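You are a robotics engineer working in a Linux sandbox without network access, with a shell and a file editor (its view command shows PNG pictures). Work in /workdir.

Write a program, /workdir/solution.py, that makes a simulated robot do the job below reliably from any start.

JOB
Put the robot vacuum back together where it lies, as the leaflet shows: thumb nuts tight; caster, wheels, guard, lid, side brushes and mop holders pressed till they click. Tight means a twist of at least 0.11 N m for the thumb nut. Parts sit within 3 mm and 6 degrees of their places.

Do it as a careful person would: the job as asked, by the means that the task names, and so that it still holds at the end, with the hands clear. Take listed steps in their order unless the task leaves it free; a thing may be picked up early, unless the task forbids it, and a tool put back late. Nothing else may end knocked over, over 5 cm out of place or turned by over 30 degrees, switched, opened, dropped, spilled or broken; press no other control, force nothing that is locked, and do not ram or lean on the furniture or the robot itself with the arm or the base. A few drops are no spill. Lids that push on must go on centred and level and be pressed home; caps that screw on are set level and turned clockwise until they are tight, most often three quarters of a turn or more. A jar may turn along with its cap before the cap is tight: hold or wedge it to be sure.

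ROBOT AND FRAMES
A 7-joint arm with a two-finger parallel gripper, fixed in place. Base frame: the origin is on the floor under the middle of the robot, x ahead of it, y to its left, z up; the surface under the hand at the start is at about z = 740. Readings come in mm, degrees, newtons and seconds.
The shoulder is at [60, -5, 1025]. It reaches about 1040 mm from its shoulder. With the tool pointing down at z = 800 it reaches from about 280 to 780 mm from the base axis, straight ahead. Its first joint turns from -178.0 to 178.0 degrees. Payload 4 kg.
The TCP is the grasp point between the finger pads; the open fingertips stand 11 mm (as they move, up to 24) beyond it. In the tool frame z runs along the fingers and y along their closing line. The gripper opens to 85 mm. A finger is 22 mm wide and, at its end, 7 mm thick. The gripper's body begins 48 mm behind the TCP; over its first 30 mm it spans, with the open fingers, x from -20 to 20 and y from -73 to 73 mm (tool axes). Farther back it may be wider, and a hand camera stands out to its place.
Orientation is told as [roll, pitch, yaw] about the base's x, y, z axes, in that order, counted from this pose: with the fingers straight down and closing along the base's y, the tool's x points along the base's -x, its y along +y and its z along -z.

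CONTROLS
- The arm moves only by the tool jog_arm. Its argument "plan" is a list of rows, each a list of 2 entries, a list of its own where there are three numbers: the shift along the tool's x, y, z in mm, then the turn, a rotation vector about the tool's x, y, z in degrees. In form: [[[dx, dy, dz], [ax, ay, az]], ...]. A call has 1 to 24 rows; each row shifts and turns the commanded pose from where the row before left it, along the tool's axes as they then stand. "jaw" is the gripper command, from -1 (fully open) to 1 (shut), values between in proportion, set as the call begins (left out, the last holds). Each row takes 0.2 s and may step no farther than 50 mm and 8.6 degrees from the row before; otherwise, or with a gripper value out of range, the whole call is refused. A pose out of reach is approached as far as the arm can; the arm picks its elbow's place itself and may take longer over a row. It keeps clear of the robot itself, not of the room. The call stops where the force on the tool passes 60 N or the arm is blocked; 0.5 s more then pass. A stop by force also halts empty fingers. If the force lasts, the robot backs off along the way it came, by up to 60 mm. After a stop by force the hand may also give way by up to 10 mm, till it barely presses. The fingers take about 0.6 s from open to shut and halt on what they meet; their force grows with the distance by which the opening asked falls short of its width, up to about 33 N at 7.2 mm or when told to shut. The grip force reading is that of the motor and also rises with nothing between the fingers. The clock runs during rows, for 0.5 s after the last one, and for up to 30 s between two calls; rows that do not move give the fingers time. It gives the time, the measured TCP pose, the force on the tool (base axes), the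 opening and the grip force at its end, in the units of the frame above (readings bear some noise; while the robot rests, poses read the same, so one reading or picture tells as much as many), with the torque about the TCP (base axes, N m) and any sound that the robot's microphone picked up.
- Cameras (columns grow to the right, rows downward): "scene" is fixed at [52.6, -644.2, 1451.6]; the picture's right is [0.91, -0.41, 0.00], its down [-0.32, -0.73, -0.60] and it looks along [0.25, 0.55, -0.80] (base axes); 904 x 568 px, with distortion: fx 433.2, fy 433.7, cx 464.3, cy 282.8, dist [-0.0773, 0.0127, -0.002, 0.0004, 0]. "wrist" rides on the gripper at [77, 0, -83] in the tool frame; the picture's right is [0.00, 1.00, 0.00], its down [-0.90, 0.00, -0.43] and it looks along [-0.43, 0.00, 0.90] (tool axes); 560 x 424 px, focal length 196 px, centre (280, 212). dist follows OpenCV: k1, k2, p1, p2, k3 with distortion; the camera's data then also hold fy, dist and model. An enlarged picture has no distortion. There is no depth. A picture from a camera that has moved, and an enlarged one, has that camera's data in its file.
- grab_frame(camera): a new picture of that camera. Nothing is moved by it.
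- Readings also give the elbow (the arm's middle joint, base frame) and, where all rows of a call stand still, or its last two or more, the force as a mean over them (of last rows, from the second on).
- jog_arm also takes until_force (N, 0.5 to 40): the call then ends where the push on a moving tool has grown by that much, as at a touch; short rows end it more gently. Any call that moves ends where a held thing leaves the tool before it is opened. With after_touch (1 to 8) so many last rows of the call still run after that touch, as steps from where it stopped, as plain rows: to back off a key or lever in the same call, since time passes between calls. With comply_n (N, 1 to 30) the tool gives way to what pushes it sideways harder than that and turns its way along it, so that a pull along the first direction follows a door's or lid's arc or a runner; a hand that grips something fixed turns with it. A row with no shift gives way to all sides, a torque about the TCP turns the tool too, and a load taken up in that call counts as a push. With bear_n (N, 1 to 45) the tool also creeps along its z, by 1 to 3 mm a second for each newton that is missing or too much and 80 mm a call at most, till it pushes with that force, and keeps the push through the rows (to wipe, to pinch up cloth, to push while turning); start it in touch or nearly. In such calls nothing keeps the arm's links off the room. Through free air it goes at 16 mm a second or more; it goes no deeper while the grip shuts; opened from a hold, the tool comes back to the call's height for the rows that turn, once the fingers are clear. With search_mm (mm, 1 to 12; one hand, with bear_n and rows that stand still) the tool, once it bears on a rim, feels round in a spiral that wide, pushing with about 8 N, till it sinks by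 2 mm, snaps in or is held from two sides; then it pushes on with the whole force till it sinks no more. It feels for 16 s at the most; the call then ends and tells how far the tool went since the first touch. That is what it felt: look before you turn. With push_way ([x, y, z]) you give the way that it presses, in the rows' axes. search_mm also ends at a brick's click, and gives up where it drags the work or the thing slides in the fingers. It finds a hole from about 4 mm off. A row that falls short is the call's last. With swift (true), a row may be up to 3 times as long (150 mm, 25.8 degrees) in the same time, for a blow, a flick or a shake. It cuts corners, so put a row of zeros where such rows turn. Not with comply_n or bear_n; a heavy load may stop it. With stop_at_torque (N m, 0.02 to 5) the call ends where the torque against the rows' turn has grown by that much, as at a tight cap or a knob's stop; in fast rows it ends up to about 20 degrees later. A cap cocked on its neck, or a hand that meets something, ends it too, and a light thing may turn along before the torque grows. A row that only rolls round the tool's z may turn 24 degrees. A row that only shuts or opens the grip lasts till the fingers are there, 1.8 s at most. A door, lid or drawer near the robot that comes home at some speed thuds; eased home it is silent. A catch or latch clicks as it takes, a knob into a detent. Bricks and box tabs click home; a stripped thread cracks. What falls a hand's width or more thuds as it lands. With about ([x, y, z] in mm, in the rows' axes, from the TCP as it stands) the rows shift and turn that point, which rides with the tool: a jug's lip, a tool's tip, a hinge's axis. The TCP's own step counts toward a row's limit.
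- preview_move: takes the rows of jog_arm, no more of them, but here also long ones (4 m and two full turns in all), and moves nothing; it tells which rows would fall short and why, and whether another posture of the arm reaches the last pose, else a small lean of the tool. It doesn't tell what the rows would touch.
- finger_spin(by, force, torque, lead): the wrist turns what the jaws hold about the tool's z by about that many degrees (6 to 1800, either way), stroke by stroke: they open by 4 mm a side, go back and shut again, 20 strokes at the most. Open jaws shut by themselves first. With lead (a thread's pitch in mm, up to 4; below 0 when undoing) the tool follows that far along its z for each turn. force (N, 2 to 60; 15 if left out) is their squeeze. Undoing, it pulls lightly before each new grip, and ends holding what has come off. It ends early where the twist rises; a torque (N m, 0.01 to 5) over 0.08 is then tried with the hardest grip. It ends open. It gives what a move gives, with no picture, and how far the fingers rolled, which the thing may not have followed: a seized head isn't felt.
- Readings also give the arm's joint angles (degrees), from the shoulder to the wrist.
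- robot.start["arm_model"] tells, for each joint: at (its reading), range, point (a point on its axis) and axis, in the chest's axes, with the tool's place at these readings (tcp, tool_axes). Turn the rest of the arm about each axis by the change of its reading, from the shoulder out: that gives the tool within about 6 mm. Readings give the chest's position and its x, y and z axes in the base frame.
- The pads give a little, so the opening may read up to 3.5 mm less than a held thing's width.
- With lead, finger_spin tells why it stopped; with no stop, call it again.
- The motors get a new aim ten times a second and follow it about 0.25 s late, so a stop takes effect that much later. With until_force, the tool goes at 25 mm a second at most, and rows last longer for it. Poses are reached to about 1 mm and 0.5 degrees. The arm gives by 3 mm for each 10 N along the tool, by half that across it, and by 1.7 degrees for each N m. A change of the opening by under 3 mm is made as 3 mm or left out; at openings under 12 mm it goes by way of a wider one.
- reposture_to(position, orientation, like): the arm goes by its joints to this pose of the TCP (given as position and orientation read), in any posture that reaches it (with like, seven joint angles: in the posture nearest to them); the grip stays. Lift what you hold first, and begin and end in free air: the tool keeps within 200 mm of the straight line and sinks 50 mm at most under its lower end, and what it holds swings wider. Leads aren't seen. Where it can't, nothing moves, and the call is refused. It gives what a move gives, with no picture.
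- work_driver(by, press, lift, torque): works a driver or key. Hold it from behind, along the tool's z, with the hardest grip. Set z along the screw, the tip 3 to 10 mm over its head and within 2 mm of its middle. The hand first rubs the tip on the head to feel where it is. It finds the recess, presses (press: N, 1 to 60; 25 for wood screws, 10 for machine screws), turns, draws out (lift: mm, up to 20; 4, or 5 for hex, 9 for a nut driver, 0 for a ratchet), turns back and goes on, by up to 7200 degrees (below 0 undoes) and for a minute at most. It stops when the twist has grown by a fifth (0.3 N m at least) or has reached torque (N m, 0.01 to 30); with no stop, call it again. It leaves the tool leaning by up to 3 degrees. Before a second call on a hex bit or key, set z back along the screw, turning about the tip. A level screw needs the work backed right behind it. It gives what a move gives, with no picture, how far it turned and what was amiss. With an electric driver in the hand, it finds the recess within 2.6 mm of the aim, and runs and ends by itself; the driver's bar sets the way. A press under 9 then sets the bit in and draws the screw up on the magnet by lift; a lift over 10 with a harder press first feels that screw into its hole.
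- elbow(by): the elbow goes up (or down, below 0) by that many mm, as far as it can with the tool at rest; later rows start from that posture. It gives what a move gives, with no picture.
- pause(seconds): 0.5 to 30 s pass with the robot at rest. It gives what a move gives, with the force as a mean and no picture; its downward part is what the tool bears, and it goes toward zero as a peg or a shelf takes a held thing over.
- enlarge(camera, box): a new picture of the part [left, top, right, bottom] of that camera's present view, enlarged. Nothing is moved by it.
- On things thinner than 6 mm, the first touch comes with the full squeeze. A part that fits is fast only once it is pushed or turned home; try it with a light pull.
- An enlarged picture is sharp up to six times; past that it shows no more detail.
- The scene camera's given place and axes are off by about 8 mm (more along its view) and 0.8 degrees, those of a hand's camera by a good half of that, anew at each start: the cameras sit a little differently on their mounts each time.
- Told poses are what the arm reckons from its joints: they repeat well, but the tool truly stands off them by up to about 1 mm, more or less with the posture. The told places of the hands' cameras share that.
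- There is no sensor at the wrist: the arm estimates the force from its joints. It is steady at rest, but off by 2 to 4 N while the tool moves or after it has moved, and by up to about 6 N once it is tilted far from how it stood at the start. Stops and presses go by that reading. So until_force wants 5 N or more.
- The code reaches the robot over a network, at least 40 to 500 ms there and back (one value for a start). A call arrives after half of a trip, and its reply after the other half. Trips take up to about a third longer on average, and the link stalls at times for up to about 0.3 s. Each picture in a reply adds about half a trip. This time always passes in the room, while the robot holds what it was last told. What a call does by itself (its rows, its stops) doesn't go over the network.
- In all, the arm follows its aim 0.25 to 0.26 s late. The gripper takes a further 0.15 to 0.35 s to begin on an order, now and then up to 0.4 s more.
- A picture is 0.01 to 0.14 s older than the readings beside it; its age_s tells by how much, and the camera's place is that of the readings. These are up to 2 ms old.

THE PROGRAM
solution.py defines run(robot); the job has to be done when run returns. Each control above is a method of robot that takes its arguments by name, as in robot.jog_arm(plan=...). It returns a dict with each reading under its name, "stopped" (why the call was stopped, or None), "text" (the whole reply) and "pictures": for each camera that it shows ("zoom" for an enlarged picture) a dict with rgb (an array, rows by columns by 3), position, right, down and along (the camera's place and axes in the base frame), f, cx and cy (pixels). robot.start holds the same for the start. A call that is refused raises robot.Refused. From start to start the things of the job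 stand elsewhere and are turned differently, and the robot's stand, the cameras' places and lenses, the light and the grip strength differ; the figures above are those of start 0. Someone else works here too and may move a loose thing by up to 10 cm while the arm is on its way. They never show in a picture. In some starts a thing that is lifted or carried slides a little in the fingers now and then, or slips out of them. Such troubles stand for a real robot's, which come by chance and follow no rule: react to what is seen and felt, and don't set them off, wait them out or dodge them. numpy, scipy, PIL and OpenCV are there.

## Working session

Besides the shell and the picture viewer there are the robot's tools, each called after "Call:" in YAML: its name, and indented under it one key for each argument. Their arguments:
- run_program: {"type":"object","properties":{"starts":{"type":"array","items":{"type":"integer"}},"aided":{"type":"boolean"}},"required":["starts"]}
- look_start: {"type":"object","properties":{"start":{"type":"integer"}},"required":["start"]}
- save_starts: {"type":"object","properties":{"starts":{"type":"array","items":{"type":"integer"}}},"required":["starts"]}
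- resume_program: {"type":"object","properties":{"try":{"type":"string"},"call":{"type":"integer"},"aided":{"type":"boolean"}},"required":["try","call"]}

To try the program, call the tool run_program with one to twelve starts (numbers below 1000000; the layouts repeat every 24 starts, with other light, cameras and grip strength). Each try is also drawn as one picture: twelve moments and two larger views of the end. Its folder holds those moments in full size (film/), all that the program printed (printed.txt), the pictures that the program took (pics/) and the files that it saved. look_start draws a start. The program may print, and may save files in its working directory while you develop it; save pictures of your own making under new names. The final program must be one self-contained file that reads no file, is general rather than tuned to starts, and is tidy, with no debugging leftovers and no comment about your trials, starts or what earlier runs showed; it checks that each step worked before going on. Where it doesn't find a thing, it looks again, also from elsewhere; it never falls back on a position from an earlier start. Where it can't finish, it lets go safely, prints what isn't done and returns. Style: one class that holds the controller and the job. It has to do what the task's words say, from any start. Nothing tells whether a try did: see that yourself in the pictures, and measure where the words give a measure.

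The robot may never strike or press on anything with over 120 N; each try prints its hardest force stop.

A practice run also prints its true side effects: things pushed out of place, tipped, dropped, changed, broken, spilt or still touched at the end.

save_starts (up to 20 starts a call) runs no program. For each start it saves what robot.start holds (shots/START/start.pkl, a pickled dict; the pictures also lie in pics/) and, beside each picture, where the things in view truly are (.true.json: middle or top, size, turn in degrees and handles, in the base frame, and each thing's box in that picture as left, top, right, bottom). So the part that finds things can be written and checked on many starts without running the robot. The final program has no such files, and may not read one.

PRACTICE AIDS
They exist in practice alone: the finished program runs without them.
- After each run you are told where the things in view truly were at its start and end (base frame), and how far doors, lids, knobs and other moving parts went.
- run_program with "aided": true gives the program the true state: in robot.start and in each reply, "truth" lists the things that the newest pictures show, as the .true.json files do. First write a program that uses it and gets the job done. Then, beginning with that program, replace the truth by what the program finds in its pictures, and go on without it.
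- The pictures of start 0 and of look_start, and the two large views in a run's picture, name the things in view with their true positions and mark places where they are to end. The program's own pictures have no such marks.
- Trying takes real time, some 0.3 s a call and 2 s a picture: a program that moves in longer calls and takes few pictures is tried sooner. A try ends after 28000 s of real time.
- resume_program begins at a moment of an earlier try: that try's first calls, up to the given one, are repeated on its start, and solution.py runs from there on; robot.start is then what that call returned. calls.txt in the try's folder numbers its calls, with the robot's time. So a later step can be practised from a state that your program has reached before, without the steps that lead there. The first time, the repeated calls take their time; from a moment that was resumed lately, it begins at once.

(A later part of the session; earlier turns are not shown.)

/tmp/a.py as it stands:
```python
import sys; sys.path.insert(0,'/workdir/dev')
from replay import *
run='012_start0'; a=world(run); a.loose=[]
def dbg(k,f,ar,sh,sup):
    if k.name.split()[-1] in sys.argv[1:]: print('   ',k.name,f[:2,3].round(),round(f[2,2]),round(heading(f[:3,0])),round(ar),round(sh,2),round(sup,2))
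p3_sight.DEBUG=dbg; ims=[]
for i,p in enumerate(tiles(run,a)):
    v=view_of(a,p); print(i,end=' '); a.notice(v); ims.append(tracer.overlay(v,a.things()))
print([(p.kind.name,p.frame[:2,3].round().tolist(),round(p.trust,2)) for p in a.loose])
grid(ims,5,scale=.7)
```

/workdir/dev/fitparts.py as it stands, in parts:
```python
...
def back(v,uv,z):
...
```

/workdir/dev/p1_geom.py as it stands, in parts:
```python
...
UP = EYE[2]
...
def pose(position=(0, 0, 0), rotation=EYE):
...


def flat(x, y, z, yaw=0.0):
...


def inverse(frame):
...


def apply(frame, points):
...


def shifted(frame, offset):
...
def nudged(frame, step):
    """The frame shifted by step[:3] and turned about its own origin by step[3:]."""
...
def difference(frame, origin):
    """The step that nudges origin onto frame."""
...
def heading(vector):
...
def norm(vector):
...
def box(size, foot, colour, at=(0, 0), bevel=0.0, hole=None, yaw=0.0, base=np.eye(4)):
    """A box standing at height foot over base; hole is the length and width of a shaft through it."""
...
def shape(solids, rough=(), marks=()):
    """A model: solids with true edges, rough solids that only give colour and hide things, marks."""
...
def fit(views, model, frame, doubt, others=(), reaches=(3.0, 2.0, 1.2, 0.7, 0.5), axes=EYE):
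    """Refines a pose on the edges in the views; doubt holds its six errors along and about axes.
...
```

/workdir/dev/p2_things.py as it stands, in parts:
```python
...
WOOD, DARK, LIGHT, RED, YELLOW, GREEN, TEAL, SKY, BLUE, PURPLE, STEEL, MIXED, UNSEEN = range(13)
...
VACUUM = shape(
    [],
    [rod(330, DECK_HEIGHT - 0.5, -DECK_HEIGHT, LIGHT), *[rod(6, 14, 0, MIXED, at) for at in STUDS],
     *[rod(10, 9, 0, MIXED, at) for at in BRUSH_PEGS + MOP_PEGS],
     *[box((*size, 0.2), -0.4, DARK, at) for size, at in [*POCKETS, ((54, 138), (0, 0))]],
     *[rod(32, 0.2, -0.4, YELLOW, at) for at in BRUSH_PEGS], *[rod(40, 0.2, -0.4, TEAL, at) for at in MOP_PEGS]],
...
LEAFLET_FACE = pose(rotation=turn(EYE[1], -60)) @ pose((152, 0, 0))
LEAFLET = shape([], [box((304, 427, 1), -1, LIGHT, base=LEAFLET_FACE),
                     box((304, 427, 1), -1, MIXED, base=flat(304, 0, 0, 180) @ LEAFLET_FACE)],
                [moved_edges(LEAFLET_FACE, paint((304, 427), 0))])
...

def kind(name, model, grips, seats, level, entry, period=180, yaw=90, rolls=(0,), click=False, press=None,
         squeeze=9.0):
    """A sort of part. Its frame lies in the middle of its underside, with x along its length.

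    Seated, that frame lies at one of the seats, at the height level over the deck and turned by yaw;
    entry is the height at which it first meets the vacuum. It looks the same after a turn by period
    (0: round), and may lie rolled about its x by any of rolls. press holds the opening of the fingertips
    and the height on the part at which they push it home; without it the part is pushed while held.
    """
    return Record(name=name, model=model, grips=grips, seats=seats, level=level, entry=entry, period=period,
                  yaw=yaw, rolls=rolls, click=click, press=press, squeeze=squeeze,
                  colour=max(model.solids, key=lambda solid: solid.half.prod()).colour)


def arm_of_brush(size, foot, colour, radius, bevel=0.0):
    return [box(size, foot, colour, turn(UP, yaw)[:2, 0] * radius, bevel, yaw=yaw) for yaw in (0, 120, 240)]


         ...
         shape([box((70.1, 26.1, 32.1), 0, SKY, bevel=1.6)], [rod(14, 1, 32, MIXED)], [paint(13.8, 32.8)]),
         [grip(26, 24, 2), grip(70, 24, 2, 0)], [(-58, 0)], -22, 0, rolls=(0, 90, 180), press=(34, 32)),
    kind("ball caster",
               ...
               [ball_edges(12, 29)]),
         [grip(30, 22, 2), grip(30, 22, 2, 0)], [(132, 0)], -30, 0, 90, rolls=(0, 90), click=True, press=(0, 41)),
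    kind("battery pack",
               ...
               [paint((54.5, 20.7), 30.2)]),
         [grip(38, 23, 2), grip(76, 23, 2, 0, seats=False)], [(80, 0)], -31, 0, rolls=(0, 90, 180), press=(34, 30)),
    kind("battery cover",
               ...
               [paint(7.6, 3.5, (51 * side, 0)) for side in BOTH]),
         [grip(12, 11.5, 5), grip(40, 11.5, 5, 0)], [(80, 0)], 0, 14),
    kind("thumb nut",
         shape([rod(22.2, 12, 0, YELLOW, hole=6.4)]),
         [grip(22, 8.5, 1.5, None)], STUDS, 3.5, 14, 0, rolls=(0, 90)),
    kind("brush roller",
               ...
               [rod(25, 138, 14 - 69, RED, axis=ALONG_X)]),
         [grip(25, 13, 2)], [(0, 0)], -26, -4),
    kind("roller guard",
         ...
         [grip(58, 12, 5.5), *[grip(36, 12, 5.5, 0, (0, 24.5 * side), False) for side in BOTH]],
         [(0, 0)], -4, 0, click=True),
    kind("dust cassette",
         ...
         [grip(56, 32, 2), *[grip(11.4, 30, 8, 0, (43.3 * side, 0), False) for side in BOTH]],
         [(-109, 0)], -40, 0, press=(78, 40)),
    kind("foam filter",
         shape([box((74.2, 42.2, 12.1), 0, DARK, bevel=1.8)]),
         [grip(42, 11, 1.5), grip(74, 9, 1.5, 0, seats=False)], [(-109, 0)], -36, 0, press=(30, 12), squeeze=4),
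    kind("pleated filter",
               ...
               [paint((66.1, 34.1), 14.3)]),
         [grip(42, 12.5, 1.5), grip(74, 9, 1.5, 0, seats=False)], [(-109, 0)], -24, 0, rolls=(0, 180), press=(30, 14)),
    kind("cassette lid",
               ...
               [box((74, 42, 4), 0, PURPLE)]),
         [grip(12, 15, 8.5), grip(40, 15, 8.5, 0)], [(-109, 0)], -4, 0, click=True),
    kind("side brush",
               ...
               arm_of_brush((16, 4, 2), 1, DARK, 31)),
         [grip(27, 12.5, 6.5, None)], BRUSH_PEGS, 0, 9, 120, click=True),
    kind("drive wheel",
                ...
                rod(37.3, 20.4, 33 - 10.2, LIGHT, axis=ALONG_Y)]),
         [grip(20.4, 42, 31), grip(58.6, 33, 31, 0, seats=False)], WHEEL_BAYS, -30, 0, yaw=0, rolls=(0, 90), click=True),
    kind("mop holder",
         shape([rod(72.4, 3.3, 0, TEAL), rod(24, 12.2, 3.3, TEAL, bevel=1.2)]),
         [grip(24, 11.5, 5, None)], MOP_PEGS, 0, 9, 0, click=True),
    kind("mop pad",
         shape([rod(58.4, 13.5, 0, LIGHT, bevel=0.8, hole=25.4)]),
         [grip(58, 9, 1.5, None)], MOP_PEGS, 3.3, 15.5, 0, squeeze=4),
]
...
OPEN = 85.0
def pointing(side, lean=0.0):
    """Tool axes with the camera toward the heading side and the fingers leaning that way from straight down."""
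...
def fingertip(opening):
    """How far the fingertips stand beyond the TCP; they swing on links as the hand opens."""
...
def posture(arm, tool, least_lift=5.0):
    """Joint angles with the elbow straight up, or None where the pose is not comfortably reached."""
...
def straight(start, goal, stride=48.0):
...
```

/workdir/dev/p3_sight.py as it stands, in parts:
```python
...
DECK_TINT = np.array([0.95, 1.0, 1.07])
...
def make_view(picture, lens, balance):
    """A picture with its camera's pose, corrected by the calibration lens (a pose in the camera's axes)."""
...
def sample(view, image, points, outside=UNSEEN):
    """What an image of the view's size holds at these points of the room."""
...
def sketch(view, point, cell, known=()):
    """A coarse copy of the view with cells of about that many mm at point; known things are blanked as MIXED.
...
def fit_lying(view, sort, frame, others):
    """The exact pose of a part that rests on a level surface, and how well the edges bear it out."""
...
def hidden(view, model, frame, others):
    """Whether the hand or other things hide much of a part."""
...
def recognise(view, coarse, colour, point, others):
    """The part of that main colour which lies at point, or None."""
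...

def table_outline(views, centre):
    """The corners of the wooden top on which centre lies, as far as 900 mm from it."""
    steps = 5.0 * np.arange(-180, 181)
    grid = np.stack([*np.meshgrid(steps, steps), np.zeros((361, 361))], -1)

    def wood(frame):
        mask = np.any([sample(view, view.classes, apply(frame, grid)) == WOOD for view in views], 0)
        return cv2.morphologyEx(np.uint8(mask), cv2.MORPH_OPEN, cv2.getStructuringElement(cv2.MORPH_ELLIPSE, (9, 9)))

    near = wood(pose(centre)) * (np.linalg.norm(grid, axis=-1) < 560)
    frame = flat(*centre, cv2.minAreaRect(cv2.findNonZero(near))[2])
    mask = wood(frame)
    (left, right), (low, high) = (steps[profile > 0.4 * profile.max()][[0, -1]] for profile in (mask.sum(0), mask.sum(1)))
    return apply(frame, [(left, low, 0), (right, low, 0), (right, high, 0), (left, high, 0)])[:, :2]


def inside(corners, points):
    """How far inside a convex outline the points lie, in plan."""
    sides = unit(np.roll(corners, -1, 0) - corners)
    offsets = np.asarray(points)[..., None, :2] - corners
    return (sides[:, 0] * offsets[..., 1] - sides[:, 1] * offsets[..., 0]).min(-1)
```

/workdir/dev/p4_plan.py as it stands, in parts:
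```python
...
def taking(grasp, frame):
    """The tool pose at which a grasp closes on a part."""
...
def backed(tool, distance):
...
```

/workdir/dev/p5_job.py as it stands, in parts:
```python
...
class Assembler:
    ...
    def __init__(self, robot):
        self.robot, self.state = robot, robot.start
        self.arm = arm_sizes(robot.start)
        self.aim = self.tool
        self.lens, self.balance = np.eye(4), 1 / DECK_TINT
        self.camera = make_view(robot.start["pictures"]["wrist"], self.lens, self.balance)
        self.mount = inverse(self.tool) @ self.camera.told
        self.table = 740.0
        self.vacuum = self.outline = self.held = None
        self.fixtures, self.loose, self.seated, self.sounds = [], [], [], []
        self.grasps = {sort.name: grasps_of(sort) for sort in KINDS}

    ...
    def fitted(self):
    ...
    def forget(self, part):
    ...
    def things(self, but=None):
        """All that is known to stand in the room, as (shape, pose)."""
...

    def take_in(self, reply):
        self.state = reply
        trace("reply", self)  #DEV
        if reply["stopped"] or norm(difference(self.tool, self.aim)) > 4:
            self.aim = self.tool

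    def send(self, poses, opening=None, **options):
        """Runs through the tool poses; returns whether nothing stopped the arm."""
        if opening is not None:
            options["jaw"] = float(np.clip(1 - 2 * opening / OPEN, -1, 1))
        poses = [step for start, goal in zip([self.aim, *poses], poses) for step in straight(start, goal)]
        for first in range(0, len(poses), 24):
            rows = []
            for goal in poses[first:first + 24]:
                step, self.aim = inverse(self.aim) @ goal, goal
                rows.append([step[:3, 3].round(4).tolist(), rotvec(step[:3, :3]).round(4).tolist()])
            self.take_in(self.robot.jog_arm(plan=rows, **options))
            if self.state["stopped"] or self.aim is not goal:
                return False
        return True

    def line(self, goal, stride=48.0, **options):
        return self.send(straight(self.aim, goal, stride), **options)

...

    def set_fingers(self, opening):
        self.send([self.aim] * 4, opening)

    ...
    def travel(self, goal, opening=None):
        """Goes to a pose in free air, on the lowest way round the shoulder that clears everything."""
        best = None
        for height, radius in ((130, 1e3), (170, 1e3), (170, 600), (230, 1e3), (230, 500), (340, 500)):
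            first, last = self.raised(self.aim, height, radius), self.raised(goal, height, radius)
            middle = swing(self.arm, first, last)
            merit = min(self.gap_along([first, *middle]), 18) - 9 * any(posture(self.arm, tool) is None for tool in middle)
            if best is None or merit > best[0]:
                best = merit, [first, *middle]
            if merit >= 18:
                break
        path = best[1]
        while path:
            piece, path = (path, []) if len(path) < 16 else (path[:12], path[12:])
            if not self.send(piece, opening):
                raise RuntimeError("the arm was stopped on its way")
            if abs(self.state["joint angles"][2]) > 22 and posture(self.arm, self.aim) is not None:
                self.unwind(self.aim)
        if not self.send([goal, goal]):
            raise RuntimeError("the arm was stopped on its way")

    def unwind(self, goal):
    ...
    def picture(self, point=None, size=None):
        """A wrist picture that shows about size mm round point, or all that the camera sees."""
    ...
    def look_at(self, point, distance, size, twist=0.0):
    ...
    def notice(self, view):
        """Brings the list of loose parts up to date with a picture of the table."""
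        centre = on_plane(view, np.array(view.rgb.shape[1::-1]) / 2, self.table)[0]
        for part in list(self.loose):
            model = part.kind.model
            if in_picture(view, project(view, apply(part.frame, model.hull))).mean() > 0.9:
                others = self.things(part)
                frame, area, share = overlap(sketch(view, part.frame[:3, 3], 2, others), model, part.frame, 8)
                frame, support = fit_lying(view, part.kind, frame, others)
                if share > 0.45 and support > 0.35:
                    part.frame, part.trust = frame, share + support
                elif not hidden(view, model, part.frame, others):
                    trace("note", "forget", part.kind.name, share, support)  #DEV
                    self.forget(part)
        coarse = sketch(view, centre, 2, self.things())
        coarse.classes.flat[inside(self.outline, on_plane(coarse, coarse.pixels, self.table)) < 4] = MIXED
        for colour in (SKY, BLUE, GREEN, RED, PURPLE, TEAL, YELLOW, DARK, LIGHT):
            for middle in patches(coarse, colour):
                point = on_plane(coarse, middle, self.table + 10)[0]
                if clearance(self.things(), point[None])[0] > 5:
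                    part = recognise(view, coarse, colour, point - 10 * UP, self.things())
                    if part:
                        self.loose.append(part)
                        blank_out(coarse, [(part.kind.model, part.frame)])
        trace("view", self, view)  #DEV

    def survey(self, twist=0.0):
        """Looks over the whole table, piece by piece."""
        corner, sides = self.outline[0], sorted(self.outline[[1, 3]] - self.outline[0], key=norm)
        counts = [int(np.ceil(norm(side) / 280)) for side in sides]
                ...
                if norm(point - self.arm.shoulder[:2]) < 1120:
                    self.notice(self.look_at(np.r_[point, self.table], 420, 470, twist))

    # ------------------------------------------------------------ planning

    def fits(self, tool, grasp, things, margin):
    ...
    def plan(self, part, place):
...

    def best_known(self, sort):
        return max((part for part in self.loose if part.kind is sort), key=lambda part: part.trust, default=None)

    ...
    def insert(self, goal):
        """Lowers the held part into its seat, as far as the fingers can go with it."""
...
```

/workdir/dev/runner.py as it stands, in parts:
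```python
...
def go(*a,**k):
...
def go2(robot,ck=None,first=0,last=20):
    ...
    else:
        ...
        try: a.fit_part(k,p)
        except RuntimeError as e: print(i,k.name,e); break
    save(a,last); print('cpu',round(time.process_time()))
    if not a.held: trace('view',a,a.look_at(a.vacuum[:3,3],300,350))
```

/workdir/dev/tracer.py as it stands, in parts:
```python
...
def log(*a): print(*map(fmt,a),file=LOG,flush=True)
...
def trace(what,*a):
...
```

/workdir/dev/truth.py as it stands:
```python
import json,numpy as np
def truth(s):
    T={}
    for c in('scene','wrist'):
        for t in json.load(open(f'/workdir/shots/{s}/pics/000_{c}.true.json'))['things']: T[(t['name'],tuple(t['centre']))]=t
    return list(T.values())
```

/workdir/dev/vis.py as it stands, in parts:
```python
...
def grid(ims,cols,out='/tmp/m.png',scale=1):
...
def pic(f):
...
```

View /tmp/m.png

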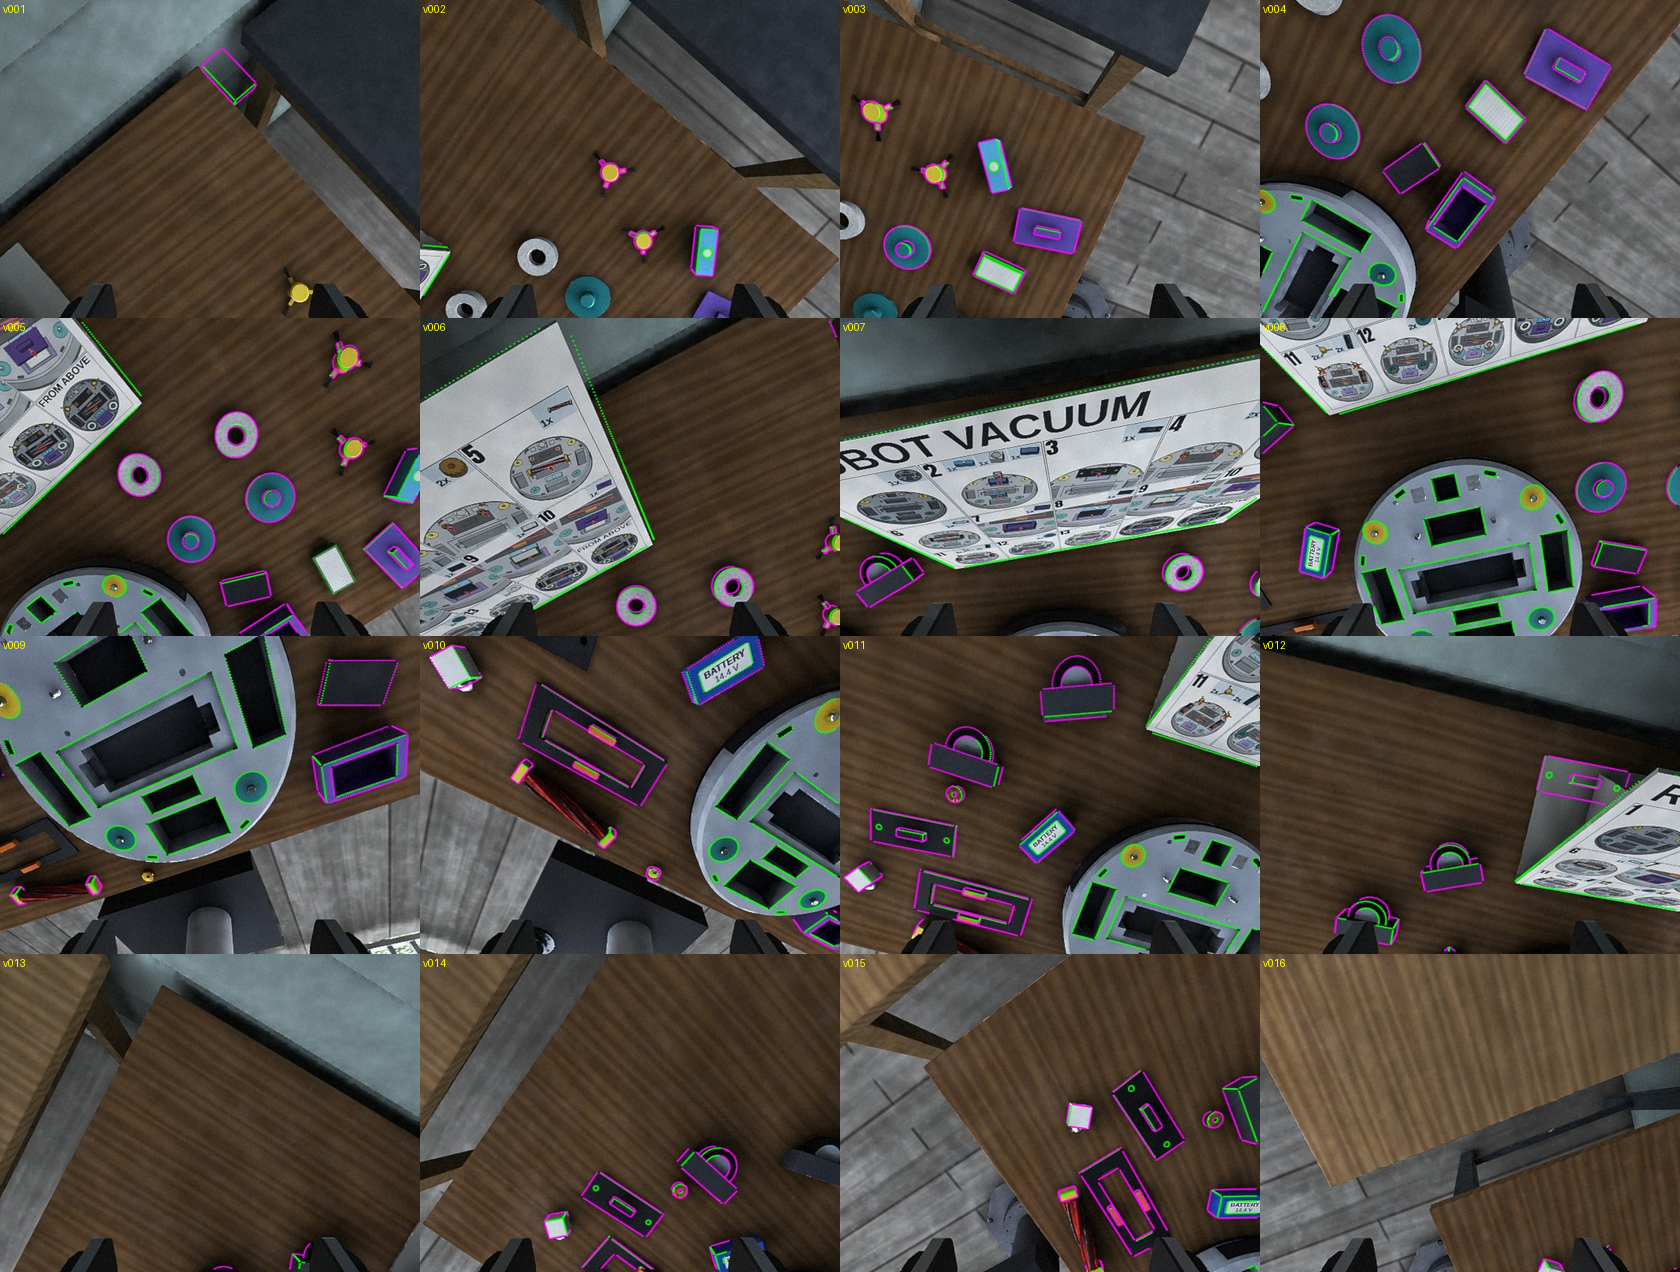

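```bash
cd /workdir; awk '/checkpoint 0/,/checkpoint 1/' runs/012_start0/log.txt | cut -c1-150 | head -60; sed -n 104,130p runs/012_start0/calls.txt | cut -c1-100 | head -8
```

```text
#### checkpoint 0 call 103
   t156 [658.80 -29.80 965.40] lean 20 F [1.00 -0.60 -0.60] w 85.10 0.10 j3 -1 j7 2 err 1.2  
   t160 [349.30 -525.30 910.70] lean 0 F [-0.40 0.40 0.20] w 85.10 0.10 j3 14 j7 12 err 1.7  
   t162 [392.00 -607.30 857.70] lean 0 F [-0.10 -0.10 -1.10] w 85.10 0.00 j3 13 j7 10 err 1.3  
   view 19
## move water cartridge final True tilt 0 skew 0
   t164 [392.80 -606.90 808.20] lean 0 F [0.50 0.30 -0.20] w 38.40 0.00 j3 13 j7 10 err 0.7  
   t166 [392.40 -606.80 782.00] lean 0 F [-0.90 -0.70 1.80] w 38.40 0.00 j3 13 j7 10 err 0.5  
   t168 [392.40 -606.90 782.20] lean 0 F [-0.80 -0.80 2.00] w 25.80 27.10 j3 13 j7 10 err 0.7  
## gripped water cartridge 26 25.80 27.10
   t169 [392.20 -606.90 827.30] lean 0 F [-0.10 -0.40 0.20] w 25.80 27.80 j3 13 j7 10 err 0.8  
   t172 [451.70 -250.80 880.90] lean 0 F [-0.70 -0.60 0.10] w 25.80 27.50 j3 19 j7 -33 err 1.5  
   t174 [371.80 -79.60 887.00] lean 0 F [0.80 0.00 0.40] w 25.80 27.70 j3 22 j7 -66 err 1.0  
   t176 [371.70 -79.10 885.90] lean 0 F [-0.50 -0.30 -1.30] w 25.80 27.60 j3 4 j7 -74 err 0.5  
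   t177 [371.50 -79.10 885.80] lean 0 F [-0.50 -0.30 -1.30] w 25.80 27.60 j3 4 j7 -74 err 0.6  
## hold [0.62 0.53 0.51 0.10 0.89 0.13] 0.97
   view 20
## vacuum [0.26 0.13 -0.06 0.00 0.00 0.00] 0.90
   view 21
   t178 [372.80 -79.40 853.80] lean 1 F [0.10 -0.20 0.50] w 25.80 27.30 j3 1 j7 -72 err 0.6  
   t179 [373.00 -79.40 853.80] lean 1 F [-0.50 -0.20 0.00] w 25.80 27.30 j3 1 j7 -72 err 0.6  
## hold [-0.07 0.01 0.12 -0.03 -0.11 -0.08] 0.95
   view 22
## vacuum [0.13 0.09 -0.02 0.00 -0.00 -0.01] 0.94
   view 23
   t180 [372.90 -79.10 851.50] lean 1 F [-0.60 1.00 0.10] w 25.80 27.20 j3 1 j7 -73 err 0.7  
   t184 [372.60 -79.10 831.90] lean 1 F [-0.50 0.20 0.60] w 25.80 27.20 j3 1 j7 -73 err 1.1  
## lowered -16.64 -17.05
   t185 [372.60 -79.20 831.00] lean 1 F [0.10 -0.40 -0.10] w 36.10 0.10 j3 1 j7 -73 err 0.6  
   t186 [373.10 -79.40 881.90] lean 0 F [-0.70 -0.10 -1.30] w 36.10 0.10 j3 2 j7 -73 err 1.0  
   t190 [372.40 -79.10 874.70] lean 0 F [0.30 0.10 -0.20] w 32.70 0.00 j3 -20 j7 4 err 0.3  
   t190 [372.30 -78.90 859.00] lean 0 F [0.20 0.20 0.10] w 32.70 0.00 j3 -19 j7 3 err 0.4  
   t193 [371.70 -78.50 839.10] lean 0 F [-0.70 0.40 1.20] w 32.70 0.00 j3 -17 j7 2 err 22.3 stopped in row 11: the force on the tool changed by as muc
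## pushed 10.29 time: 193.1
position: [371.7, -78.5, 839.1]
orientation: [-0.1, -0.1, 180.0]
ft_force: [-0.7, 0.4, 1.2]
moment: [-0.11, -0.14, 0.13]
grip_width: 32.7
finger_force: 0.0
joint angles: [-28.1, 23.1, -17.4, 125.8, 12.3, 32.8, 1.6]
elbow: [200.8, -82.0, 1412.9]
joints allow a turn about the tool's z of: [260.0, -240.0]
chest position: [0.1, 0.1, 1024.6]
chest axes: [[1.0, 0.0, 0.0], [0.0, 1.0, 0.0], [0.0, 0.0, 1.0]]
stopped in row 11: the force on the tool changed by as much as was asked; the commanded pose now lies on the row's line, as far along as the tool got
   t194 [372.80 -79.50 875.10] lean 0 F [0.50 -0.30 -1.10] w 32.70 0.10 j3 -19 j7 4 err 0.7  
#### checkpoint 1 call 129
104 155.8 s jog_arm
105 159.8 s jog_arm
106 162.0 s jog_arm
107 162.0 s enlarge
108 164.0 s jog_arm
109 166.1 s jog_arm
110 167.9 s jog_arm
111 169.2 s jog_arm
```

```bash
cd /workdir; cat > /tmp/b.py <<'E'
import sys; sys.path.insert(0,'/workdir/dev')
from replay import *
ims=[]
for run in ('012_start0','010_start17','010_start21','010_start4'):
    fs=sorted(glob.glob(f'/workdir/runs/{run}/pics/*_zoom.png'))
    print(run,len(fs),os.listdir(f'/workdir/runs/{run}')[:8])
    Z=[pic(f) for f in fs[7:13]]
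    views=[make_view(p,np.eye(4),1/DECK_TINT) for p in Z]
    steps = 5.0 * np.arange(-180, 181)
    grid_ = np.stack([*np.meshgrid(steps, steps), np.zeros((361, 361))], -1)
    S=np.array([sample(v,v.classes,grid_+(430,0,740)) for v in views])
    w=(S==WOOD).sum(0); n=(S!=UNSEEN).sum(0)
    ims.append(np.dstack([np.uint8(255*w/np.maximum(n,1))]*3)); 
    ims.append(np.dstack([np.uint8(255*(w>0))]*3))
grid(ims,4)
E
python3 /tmp/b.py
```

```text
012_start0 49 ['v019.jpg', 'v003.jpg', 'v034.jpg', 'log.txt', 'film', 'v031.jpg', 'v035.jpg', 'calls.txt']
010_start17 7 ['log.txt', 'film', 'calls.txt', 'solution.py', 'printed.txt', 'pics', 'film.png']
010_start21 17 ['v003.jpg', 'log.txt', 'film', 'calls.txt', 'solution.py', 'v002.jpg', 'printed.txt', 'v001.jpg']
010_start4 40 ['v019.jpg', 'v003.jpg', 'log.txt', 'film', 'calls.txt', 'solution.py', 'v012.jpg', 'v014.jpg']
```

View /tmp/m.png

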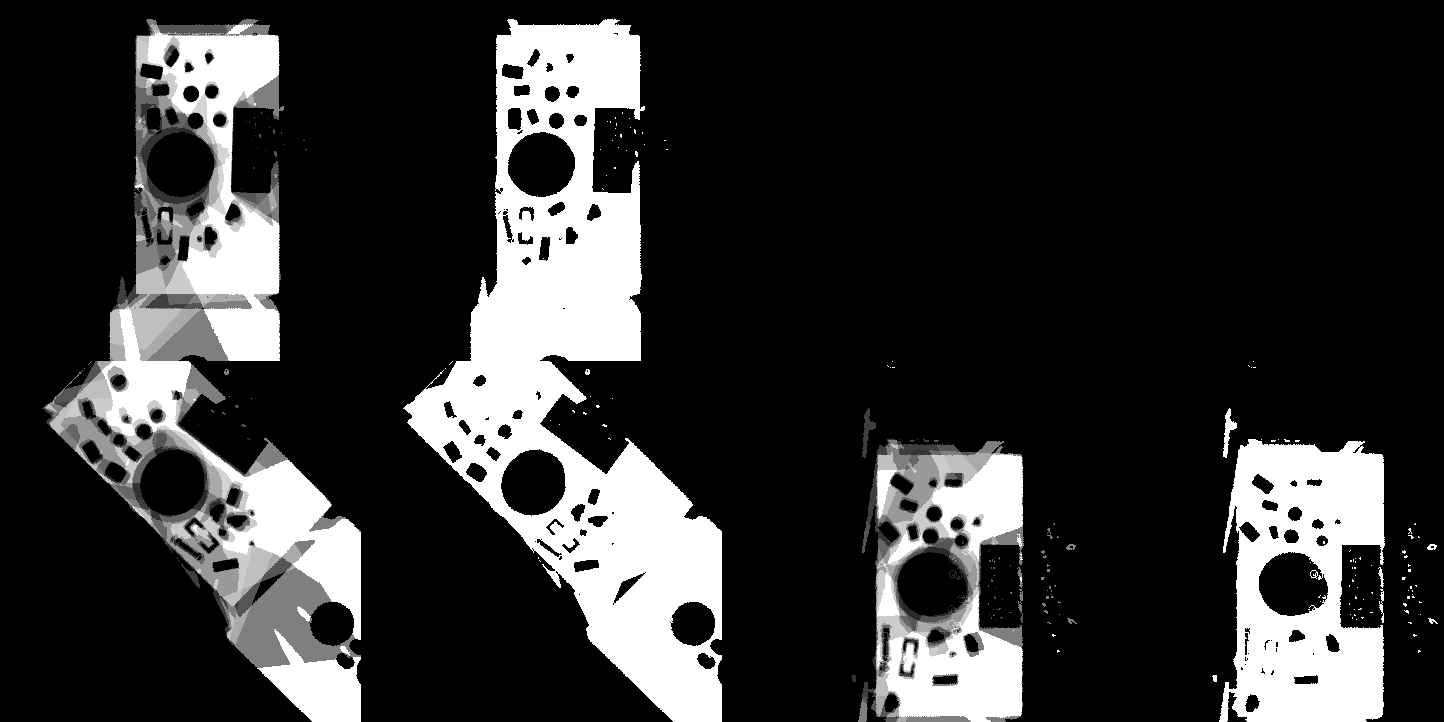

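```bash
cd /workdir; python3 - <<'E'
s=open('dev/p3_sight.py').read()
a=s.index('def table_outline'); b=s.index('def inside(')
s=s[:a]+'''def table_outline(views, centre):
    """The corners of the wooden top on which centre lies, as far as 900 mm from it."""
    steps = 5.0 * np.arange(-180, 181)
    grid = np.stack([*np.meshgrid(steps, steps), np.zeros((361, 361))], -1)
    radius = np.linalg.norm(grid, axis=-1)

    def wood(frame):
        votes = []
        for view in views:
            mask = sample(view, view.classes, apply(frame, grid)) == WOOD
            shade = sample(view, view.smooth[..., 1], apply(frame, grid))
            usual = np.median(shade[mask & (radius < 480)]) if (mask & (radius < 480)).any() else 0
            votes.append(np.select([mask & (shade > 1.6 * usual), mask & (shade > 0.6 * usual)], [-1, 1]))
        mask = np.uint8(np.sum(votes, 0) > 0)
        return cv2.morphologyEx(mask, cv2.MORPH_OPEN, cv2.getStructuringElement(cv2.MORPH_ELLIPSE, (9, 9)))

    def extent(profile):
        runs = np.cumsum(profile < 0.25 * profile.max())
        own = (runs == runs[180]) & (profile >= 0.25 * profile.max())
        return steps[own][[0, -1]]

    frame = flat(*centre, cv2.minAreaRect(cv2.findNonZero(wood(pose(centre)) * (radius < 560)))[2])
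    mask = wood(frame) | (radius < 170)
    (left, right), (low, high) = extent(mask.sum(0)), extent(mask.sum(1))
    return apply(frame, [(left, low, 0), (right, low, 0), (right, high, 0), (left, high, 0)])[:, :2]


'''+s[b:]
open('dev/p3_sight.py','w').write(s)
E
cat > /tmp/b.py <<'E'
import sys; sys.path.insert(0,'/workdir/dev')
from replay import *
from truth import truth
for run,st in (('012_start0',0),('010_start21',21),('010_start4',4),('010_start0',0)):
    fs=sorted(glob.glob(f'/workdir/runs/{run}/pics/*_zoom.png'))
    Z=[pic(f) for f in fs[7:13]]
    views=[make_view(p,np.eye(4),1/DECK_TINT) for p in Z]
    c=[t for t in truth(st) if t['name']=='robot vacuum'][0]['centre']
    o=table_outline(views,np.r_[c[:2],740.])
    print(run,o.round().ravel(),norm(o[1]-o[0]),norm(o[3]-o[0]))
E
python3 /tmp/b.py
```

```text
012_start0 [ 920. -300.  920.  655.  210.  655.  210. -300.] 955.0 710.0
010_start21 [  231. -1134.  1260.  -120.   758.   390.  -271.  -624.] 1445.0 715.0
010_start4 [1027. -450. 1027.  960.  307.  960.  307. -450.] 1410.0 720.0
010_start0 [ 920. -290.  920.  655.  210.  655.  210. -290.] 945.0 710.0
```

```bash
cd /workdir; python3 - <<'E'
s=open('dev/p3_sight.py').read()
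a=s.index('    def extent(profile)'); b=s.index('    return apply(frame, [(left, low, 0)')
s=s[:a]+'''    frame = flat(*centre, cv2.minAreaRect(cv2.findNonZero(wood(pose(centre)) * (radius < 560)))[2])
    mask = wood(frame)
    (left, right), (low, high) = (steps[profile > 0.5 * profile.max()][[0, -1]] for profile in (mask.sum(0), mask.sum(1)))
'''+s[b:]
open('dev/p3_sight.py','w').write(s)
E
python3 /tmp/b.py
```

```text
012_start0 [ 920. -775.  920.  655.  215.  655.  215. -775.] 1430.0 705.0
010_start21 [  238. -1127.  1239.  -141.   740.   365.  -261.  -621.] 1405.0 709.9999999999999
010_start4 [1027. -435. 1027.  955.  312.  955.  312. -435.] 1390.0 715.0
010_start0 [ 920. -775.  920.  655.  210.  655.  210. -775.] 1430.0 710.0
```

```bash
cd /workdir; python3 - <<'E'
s=open('dev/p2_things.py').read()
s=s.replace('''LEAFLET = shape([], [box((304, 427, 1), -1, LIGHT, base=LEAFLET_FACE),
''','''LEAFLET = shape([], [box((304, 427, 1), -1, LIGHT, base=LEAFLET_FACE), box((304, 427, 1), 0, MIXED, (152, 0)),
''')
a=s.index('def kind('); b=s.index('def arm_of_brush')
s=s[:a]+'''def kind(name, model, grips, seats, level, entry, top, period=180, yaw=90, rolls=(0,), click=False, straddle=0.0,
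         squeeze=9.0):
    """A sort of part. Its frame lies in the middle of its underside, with x along its length.

    Seated, that frame lies at one of the seats, at the height level over the deck and turned by yaw;
    entry is the height at which it first meets the vacuum. It looks the same after a turn by period
    (0: round), and may lie rolled about its x by any of rolls. The fingertips, opened to straddle,
    push it home at its own height top.
    """
    return Record(name=name, model=model, grips=grips, seats=seats, level=level, entry=entry, top=top, period=period,
                  yaw=yaw, rolls=rolls, click=click, straddle=straddle, squeeze=squeeze,
                  colour=max(model.solids, key=lambda solid: solid.half.prod()).colour)


'''+s[b:]
for old,new in [
 ("-22, 0, rolls=(0, 90, 180), press=(34, 32))","-22, 0, 32, rolls=(0, 90, 180))"),
 ("-30, 0, 90, rolls=(0, 90), click=True, press=(0, 41))","-30, 0, 41, 90, rolls=(0, 90), click=True)"),
 ("-31, 0, rolls=(0, 90, 180), press=(34, 30))","-31, 0, 30, rolls=(0, 90, 180))"),
 ("[(80, 0)], 0, 14),","[(80, 0)], 0, 14, 15),"),
 ("STUDS, 3.5, 14, 0, rolls","STUDS, 3.5, 14, 12, 0, rolls"),
 ("[(0, 0)], -26, -4),","[(0, 0)], -26, -4, 27),"),
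 ("[(0, 0)], -4, 0, click=True),","[(0, 0)], -4, 0, 16, click=True, straddle=42),"),
 ("-40, 0, press=(78, 40)),","-40, 0, 40, straddle=44),"),
 ("-36, 0, press=(30, 12), squeeze=4),","-36, 0, 12, squeeze=4),"),
 ("-24, 0, rolls=(0, 180), press=(30, 14)),","-24, 0, 14, rolls=(0, 180)),"),
 ("[(-109, 0)], -4, 0, click=True),","[(-109, 0)], -4, 0, 19, click=True),"),
 ("BRUSH_PEGS, 0, 9, 120, click=True),","BRUSH_PEGS, 0, 9, 16, 120, click=True),"),
 ("WHEEL_BAYS, -30, 0, yaw=0,","WHEEL_BAYS, -30, 0, 62, yaw=0,"),
 ("MOP_PEGS, 0, 9, 0, click=True),","MOP_PEGS, 0, 9, 15.5, 0, click=True),"),
 ("3.3, 15.5, 0, squeeze=4),","3.3, 15.5, 13.5, 0, straddle=36, squeeze=4),"),
]:
    assert old in s,old
    s=s.replace(old,new)
open('dev/p2_things.py','w').write(s)

s=open('dev/p5_job.py').read()
s=s.replace('''        self.fixtures, self.loose, self.seated, self.sounds = [], [], [], []
''','''        self.fixtures, self.loose, self.seated = [], [], []
        self.clicked = False
''')
a=s.index('    def take_in'); b=s.index('    def send(')
s=s[:a]+'''    def take_in(self, reply):
        """Notes a reply's readings and sounds, and whether the held part is still in the fingers."""
        self.state = reply
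        trace("reply", self)  #DEV
        self.clicked |= "click" in reply["text"]
        if reply["stopped"] or norm(difference(self.tool, self.aim)) > 4:
            self.aim = self.tool
        if self.held and (self.opening < self.held.width - 5 or reply["finger_force"] < 0.25 * self.held.force):
            self.held = None
            raise RuntimeError("it slipped out of the fingers")

'''+s[b:]
a=s.index('    def line('); b=s.index('    def set_fingers')
s=s[:a]+'''    def glide(self, poses, opening=None):
        """Runs through poses in free air, and brings the reckoned aim closer to the measured pose."""
        if not self.send(poses, opening):
            raise RuntimeError("the arm was stopped on its way")
        self.aim = nudged(self.aim, 0.6 * difference(self.tool, self.aim))

    def settle(self, goal, opening=None):
        """Goes to a near pose in free air, and once more if it ends far from it."""
        self.glide([goal, goal], opening)
        if norm(difference(goal, self.tool)) > 0.9:
            self.glide([goal, goal])

    def touch(self, goal, force, stride=1.5):
        """Creeps toward the goal; returns whether something was met on the way."""
        return not self.send(straight(self.aim, goal, stride), until_force=force)

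'''+s[b:]
s=s.replace('''            if not self.send(piece, opening):
                raise RuntimeError("the arm was stopped on its way")
''','''            self.glide(piece, opening)
''').replace('''        if not self.send([goal, goal]):
            raise RuntimeError("the arm was stopped on its way")
''','''        self.glide([goal, goal])
''')
a=s.index('                if share > 0.45 and support > 0.35:'); b=s.index('        coarse = sketch(view, centre, 2')
s=s[:a]+'''                if share + support > 1.25:
                    part.frame, part.trust = frame, share + support
                elif share + support < 1.0 and not hidden(view, model, part.frame, others):
                    trace("note", "forget", part.kind.name, share, support)  #DEV
                    self.forget(part)
'''+s[b:]
a=s.index('    def best_known')
s=s[:a]+'''    def locate(self, sort):
        """A loose part of this kind, just seen from above; searches the table where none is known."""
        searches = [0, 70, -70]
        for _ in range(12):
            part = max((part for part in self.loose if part.kind is sort), key=lambda part: part.trust, default=None)
            if part is None:
                if not searches:
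                    break
                self.survey(searches.pop(0), sort)
                continue
            middle = apply(part.frame, sort.model.middle)
            self.notice(self.look_at(middle, 280, 340))
            self.forget(part)
            view = self.picture(middle, 2 * sort.model.radius + 70)
            coarse = sketch(view, middle, 1.2, self.things())
            part = recognise(view, coarse, sort.colour, np.r_[middle[:2], self.table], self.things())
            if part:
                self.loose.append(part)
                trace("note", "located", part.kind.name, part.frame[:3, 3], part.frame[2, 2], part.trust)  #DEV
                trace("view", self, view)  #DEV
                if part.kind is sort:
                    return part
        raise RuntimeError("it is not to be seen")

    def approach(self, part, grasp):
        """Brings the open hand close to a part, and returns the tool pose that takes it as seen from there."""
        sort, planned = part.kind, taking(grasp, part.frame)
        self.travel(shifted(backed(planned, 45), 30 * UP), OPEN)
        view = self.picture(apply(part.frame, sort.model.middle), 2 * sort.model.radius + 60)
        part.frame, support = fit_lying(view, sort, part.frame, self.things(part))
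        trace("view", self, view)  #DEV
        tool = taking(grasp, part.frame)
        trace("note", "approach", difference(tool, planned), support)  #DEV
        if support < 0.45 or norm(difference(tool, planned)) > 10:
            raise RuntimeError("it no longer lies where it was seen")
        return tool

    def take(self, part, grasp):
        """Closes the fingers on a part and lifts it."""
        tool = self.approach(part, grasp)
        self.glide([backed(tool, 40), backed(tool, 32), backed(tool, 28), backed(tool, 26)], grasp.opening)
        self.touch(tool, 10, 4)
        short = (tool[:3, 3] - self.tool[:3, 3]) @ tool[:3, 2]
        if short > 3:
            raise RuntimeError("the fingers met something")
        self.set_fingers(max(grasp.width - part.kind.squeeze, 0))
        force = self.state["finger_force"]
        trace("note", "gripped", part.kind.name, grasp.width, self.opening, force, short)  #DEV
        if force < 2 or not -4.5 < self.opening - grasp.width < 3.5:
            self.set_fingers(grasp.opening)
            raise RuntimeError("the fingers did not close on it")
        self.held = Record(kind=part.kind, local=inverse(grasp.local), width=self.opening, force=force)
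        self.held.local[2, 3] += short
        self.forget(part)
        self.glide([shifted(self.aim, height * UP) for height in (5, 15, 45)])
        self.look_at_hold()

    def look_at_hold(self):
        """Measures how the part sits in the fingers."""
        held, model = self.held, self.held.kind.model
        view = self.picture(apply(self.tool @ held.local, model.middle), 2 * model.radius + 30)
        doubt = (2.5, 1.5, 1.5, 1, 3, 2 if held.kind.period else 0.01)
        frame, support = fit([view], model, view.tool @ held.local, doubt, (), (3.5, 2.2, 1.3, 0.8, 0.5), view.tool[:3, :3])
        local = inverse(view.tool) @ frame
        trace("note", "hold", difference(local, held.local), support)  #DEV
        held.local = local
        trace("view", self, view)  #DEV

    def look_at_seat(self, seat):
        """Measures where the vacuum is as seen from this very posture."""
        view = self.picture(apply(self.vacuum, np.r_[seat[:2, 3], 0]), 240)
        others = self.fitted() + ([(self.held.kind.model, view.tool @ self.held.local)] if self.held else [])
        frame, support = fit([view], VACUUM, self.vacuum, (1.5, 1.5, 0.5, 0.02, 0.02, 0.5), others)
        trace("note", "vacuum", difference(frame, self.vacuum), support)  #DEV
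        self.vacuum = flat(*frame[:3, 3], heading(frame[:3, 0]))
        trace("view", self, view)  #DEV

    def let_go(self):
        """Opens the fingers a little and draws them back."""
        width, self.held = self.held.width, None
        self.set_fingers(min(width + 10, OPEN))
        self.back_off()

    def back_off(self):
        self.send([backed(self.aim, 8), backed(self.aim, 30), shifted(backed(self.aim, 35), 15 * UP)])

    def set_down(self, goal):
        """Stands the held part on the table."""
        sort = self.held.kind
        self.travel(shifted(goal, 45 * UP) @ inverse(self.held.local))
        self.look_at_hold()
        tool = goal @ inverse(self.held.local)
        self.glide([shifted(tool, 30 * UP), shifted(tool, 15 * UP)])
        self.touch(shifted(tool, -5 * UP), 6)
        trace("note", "set down", self.tool[2, 3] - tool[2, 3])  #DEV
        if self.tool[2, 3] > tool[2, 3] + 5:
            raise RuntimeError("something is in the way on the table")
        self.let_go()
        self.loose.append(Record(kind=sort, frame=goal, trust=3.0))

    def held_level(self):
        return (inverse(self.vacuum) @ self.tool @ self.held.local)[2, 3]

    def insert(self, seat):
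        """Lowers the held part into its seat, as far as the fingers can go with it."""
        sort = self.held.kind

        def tool_at(height):
            return self.vacuum @ shifted(seat, (height - sort.level) * UP) @ inverse(self.held.local)

        self.travel(tool_at(sort.entry + 38))
        for height in (sort.entry + 6, sort.entry + 3):
            self.look_at_hold()
            self.look_at_seat(seat)
            self.settle(tool_at(height))
        tip = apply(inverse(self.held.local), (0, 0, fingertip(self.opening)))[2]
        lowest = max(sort.level - 3, min(sort.entry, 0) + 1.5 - tip)
        self.touch(tool_at(lowest), 8)
        trace("note", "lowered", self.held_level(), lowest)  #DEV
        if self.held_level() > max(sort.entry - 2.5, lowest + 1) and sort.name != "thumb nut":
            self.send([self.aim] * 3, bear_n=12, search_mm=3)
            self.aim = self.tool
            trace("note", "searched", self.held_level(), self.state["text"].splitlines()[-2:])  #DEV
            if self.held_level() > lowest + 1:
                self.touch(shifted(self.aim, (lowest - self.held_level()) * UP), 12)
                trace("note", "lowered", self.held_level(), lowest)  #DEV

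    def tighten(self):
        held, self.held = self.held, None
        for _ in range(3):
            self.take_in(self.robot.finger_spin(by=1800, force=20, torque=0.16, lead=1.0))
            self.aim = self.tool
            trace("note", "spun", (inverse(self.vacuum) @ self.tool @ held.local)[2, 3], self.state["text"].splitlines()[-3:])  #DEV
            if self.state["stopped"]:
                break
        self.back_off()

    def push_home(self, part, across):
        """Presses on a part with the fingertips; returns how far it still stands over its seat."""
        sort = part.kind
        tool = pose(apply(self.vacuum @ part.seat, (0, 0, sort.top + fingertip(sort.straddle))), pointing(across - 90))
        height = sort.entry - sort.level
        self.glide([shifted(tool, (height + 14) * UP)] * 4, sort.straddle)
        self.touch(shifted(tool, -20 * UP), 36 if sort.click else 6 if sort.squeeze < 9 else 12, 2.5)
        proud = self.tool[2, 3] - tool[2, 3]
        trace("note", "pushed", proud, self.clicked)  #DEV
        self.glide([shifted(tool, (height + 14) * UP)])
        return proud

    def fit_part(self, sort, place):
        for _ in range(4):
            part = self.locate(sort)
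            move = self.plan(part, place)
            trace("note", "move", sort.name, "final", move.final, "tilt", move.grasp.tilt, "skew", move.grasp.skew)  #DEV
            self.take(part, move.grasp)
            if move.final:
                break
            self.set_down(move.goal)
        part = Record(kind=sort, seat=inverse(self.vacuum) @ move.goal)
        self.clicked = False
        self.insert(part.seat)
        across = heading(self.tool[:3, 1]) + 180
        if sort.name == "thumb nut":
            self.tighten()
        else:
            self.let_go()
        self.push_home(part, across)
        self.seated.append(part)
'''
s=s.replace('''    def survey(self, twist=0.0):
        """Looks over the whole table, piece by piece."""''','''    def survey(self, twist=0.0, wanted=None):
        """Looks over the table piece by piece, until a part of the wanted kind is seen."""''')
s=s.replace('''                    self.notice(self.look_at(np.r_[point, self.table], 420, 470, twist))
''','''                    self.notice(self.look_at(np.r_[point, self.table], 420, 470, twist))
                    if any(part.kind is wanted for part in self.loose):
                        return
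''')
open('dev/p5_job.py','w').write(s)

s=open('dev/runner.py').read()
s=s.replace('''        except RuntimeError as e: print(i,k.name,e); break
''','''        except RuntimeError as e:
            print(i,k.name,e); tracer.log('## FAILED',e)
            if a.held: break
            a.back_off()
''')
open('dev/runner.py','w').write(s)
E
cat > solution.py <<'E'
import sys; sys.path.insert(0,'/workdir/dev')
from runner import *
def run(robot): go(robot,None,0,20)
E
cd dev; python3 -c "
from p2_things import *
print(pointing(0), heading(pointing(30)[:3,1]))"; cd /tmp; python3 /tmp/a.py 2>&1 | tail -3 | cut -c1-1500
```

```text
[[ 1.  0.  0.]
 [ 0. -1.  0.]
 [ 0.  0. -1.]] -60.00000000000001
0 1 2 3 4 5 6 7 8 9 10 [('foam filter', [876.0, -749.0], 1.32), ('water cartridge', [392.0, -607.0], 1.87), ('side brush', [574.0, -611.0], 1.41), ('side brush', [473.0, -562.0], 1.15), ('pleated filter', [333.0, -449.0], 1.9), ('cassette lid', [287.0, -542.0], 1.9), ('mop holder', [483.0, -432.0], 1.89), ('dust cassette', [296.0, -309.0], 1.91), ('mop holder', [505.0, -299.0], 1.68), ('foam filter', [388.0, -318.0], 1.48), ('mop pad', [585.0, -442.0], 1.5), ('mop pad', [626.0, -299.0], 1.61), ('drive wheel', [667.0, 152.0], 1.52), ('battery pack', [506.0, 142.0], 1.82), ('brush roller', [266.0, 226.0], 1.7), ('thumb nut', [221.0, 49.0], 1.4), ('roller guard', [353.0, 226.0], 1.5), ('ball caster', [346.0, 407.0], 1.52), ('thumb nut', [523.0, 286.0], 1.46), ('drive wheel', [552.0, 275.0], 1.53), ('battery cover', [445.0, 338.0], 1.66)]
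```

Call:
run_program:
  starts: [0]
  aided: true

```text
start 0: the program ran to its end; ended at 1448 s after 909 calls; force stops 0; side effects: none; picture: runs/013_start0/film.png
truly, at the start (base frame, mm): robot vacuum middle [430.0, -80.0, 780.0], turned -90.0 degrees; battery pack middle [507.0, 142.0, 755.0], turned -31.0 degrees; battery cover middle [446.0, 338.0, 747.0], turned -84.0 degrees; brush roller middle [266.0, 226.0, 754.0], turned -103.0 degrees; water cartridge middle [392.0, -608.0, 756.0], turned -56.0 degrees; dust cassette middle [296.0, -310.0, 760.0], turned -91.0 degrees; foam filter middle [389.0, -320.0, 746.0], turned 67.0 degrees; pleated filter middle [333.0, -450.0, 747.0], turned -5.0 degrees; mop pad middle [626.0, -300.0, 747.0], turned -157.0 degrees; mop pad middle [585.0, -442.0, 747.0], turned 56.0 degrees; thumb nut middle [229.0, 49.0, 746.0], turned -86.0 degrees; thumb nut middle [524.0, 286.0, 746.0], turned 52.0 degrees; ball caster middle [355.0, 393.0, 755.0], turned -130.0 degrees; drive wheel middle [697.0, 163.0, 758.0], turned 22.0 degrees; drive wheel middle [584.0, 274.0, 758.0], turned 0.0 degrees; roller guard middle [353.0, 226.0, 748.0], turned -89.0 degrees
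truly, at the end (base frame, mm): robot vacuum middle [430.0, -80.0, 780.0], turned -90.0 degrees; battery cover middle [511.0, -79.0, 813.0], turned -90.0 degrees; brush roller middle [430.0, -79.0, 793.0], turned 90.0 degrees; water cartridge middle [373.0, -80.0, 800.0], turned -90.0 degrees; dust cassette middle [321.0, -79.0, 786.0], turned -90.0 degrees; foam filter middle [389.0, -320.0, 746.0], turned 68.0 degrees; mop pad middle [344.0, -172.0, 817.0], turned -157.0 degrees; mop pad middle [344.0, 14.0, 817.0], turned 101.0 degrees; thumb nut middle [229.0, 49.0, 746.0], turned -86.0 degrees; thumb nut middle [510.0, -29.0, 816.0], turned 42.0 degrees; ball caster middle [562.0, -80.0, 807.0], turned 90.0 degrees; drive wheel middle [430.0, -207.0, 807.0], turned 90.0 degrees; drive wheel middle [430.0, 47.0, 807.0], turned 90.0 degrees; roller guard middle [430.0, -80.0, 810.0], turned 90.0 degrees; side brush middle [481.0, -561.0, 748.0], turned 10.0 degrees; side brush middle [519.0, 22.0, 814.0], turned -150.0 degrees
cpu 15 wrong counts {'ball caster': 0, 'foam filter': 4}
5 thumb nut it is not to be seen
9 foam filter the fingers did not close on it
13 side brush it no longer lies where it was seen
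15 drive wheel the arm was stopped on its way
cpu 64
```

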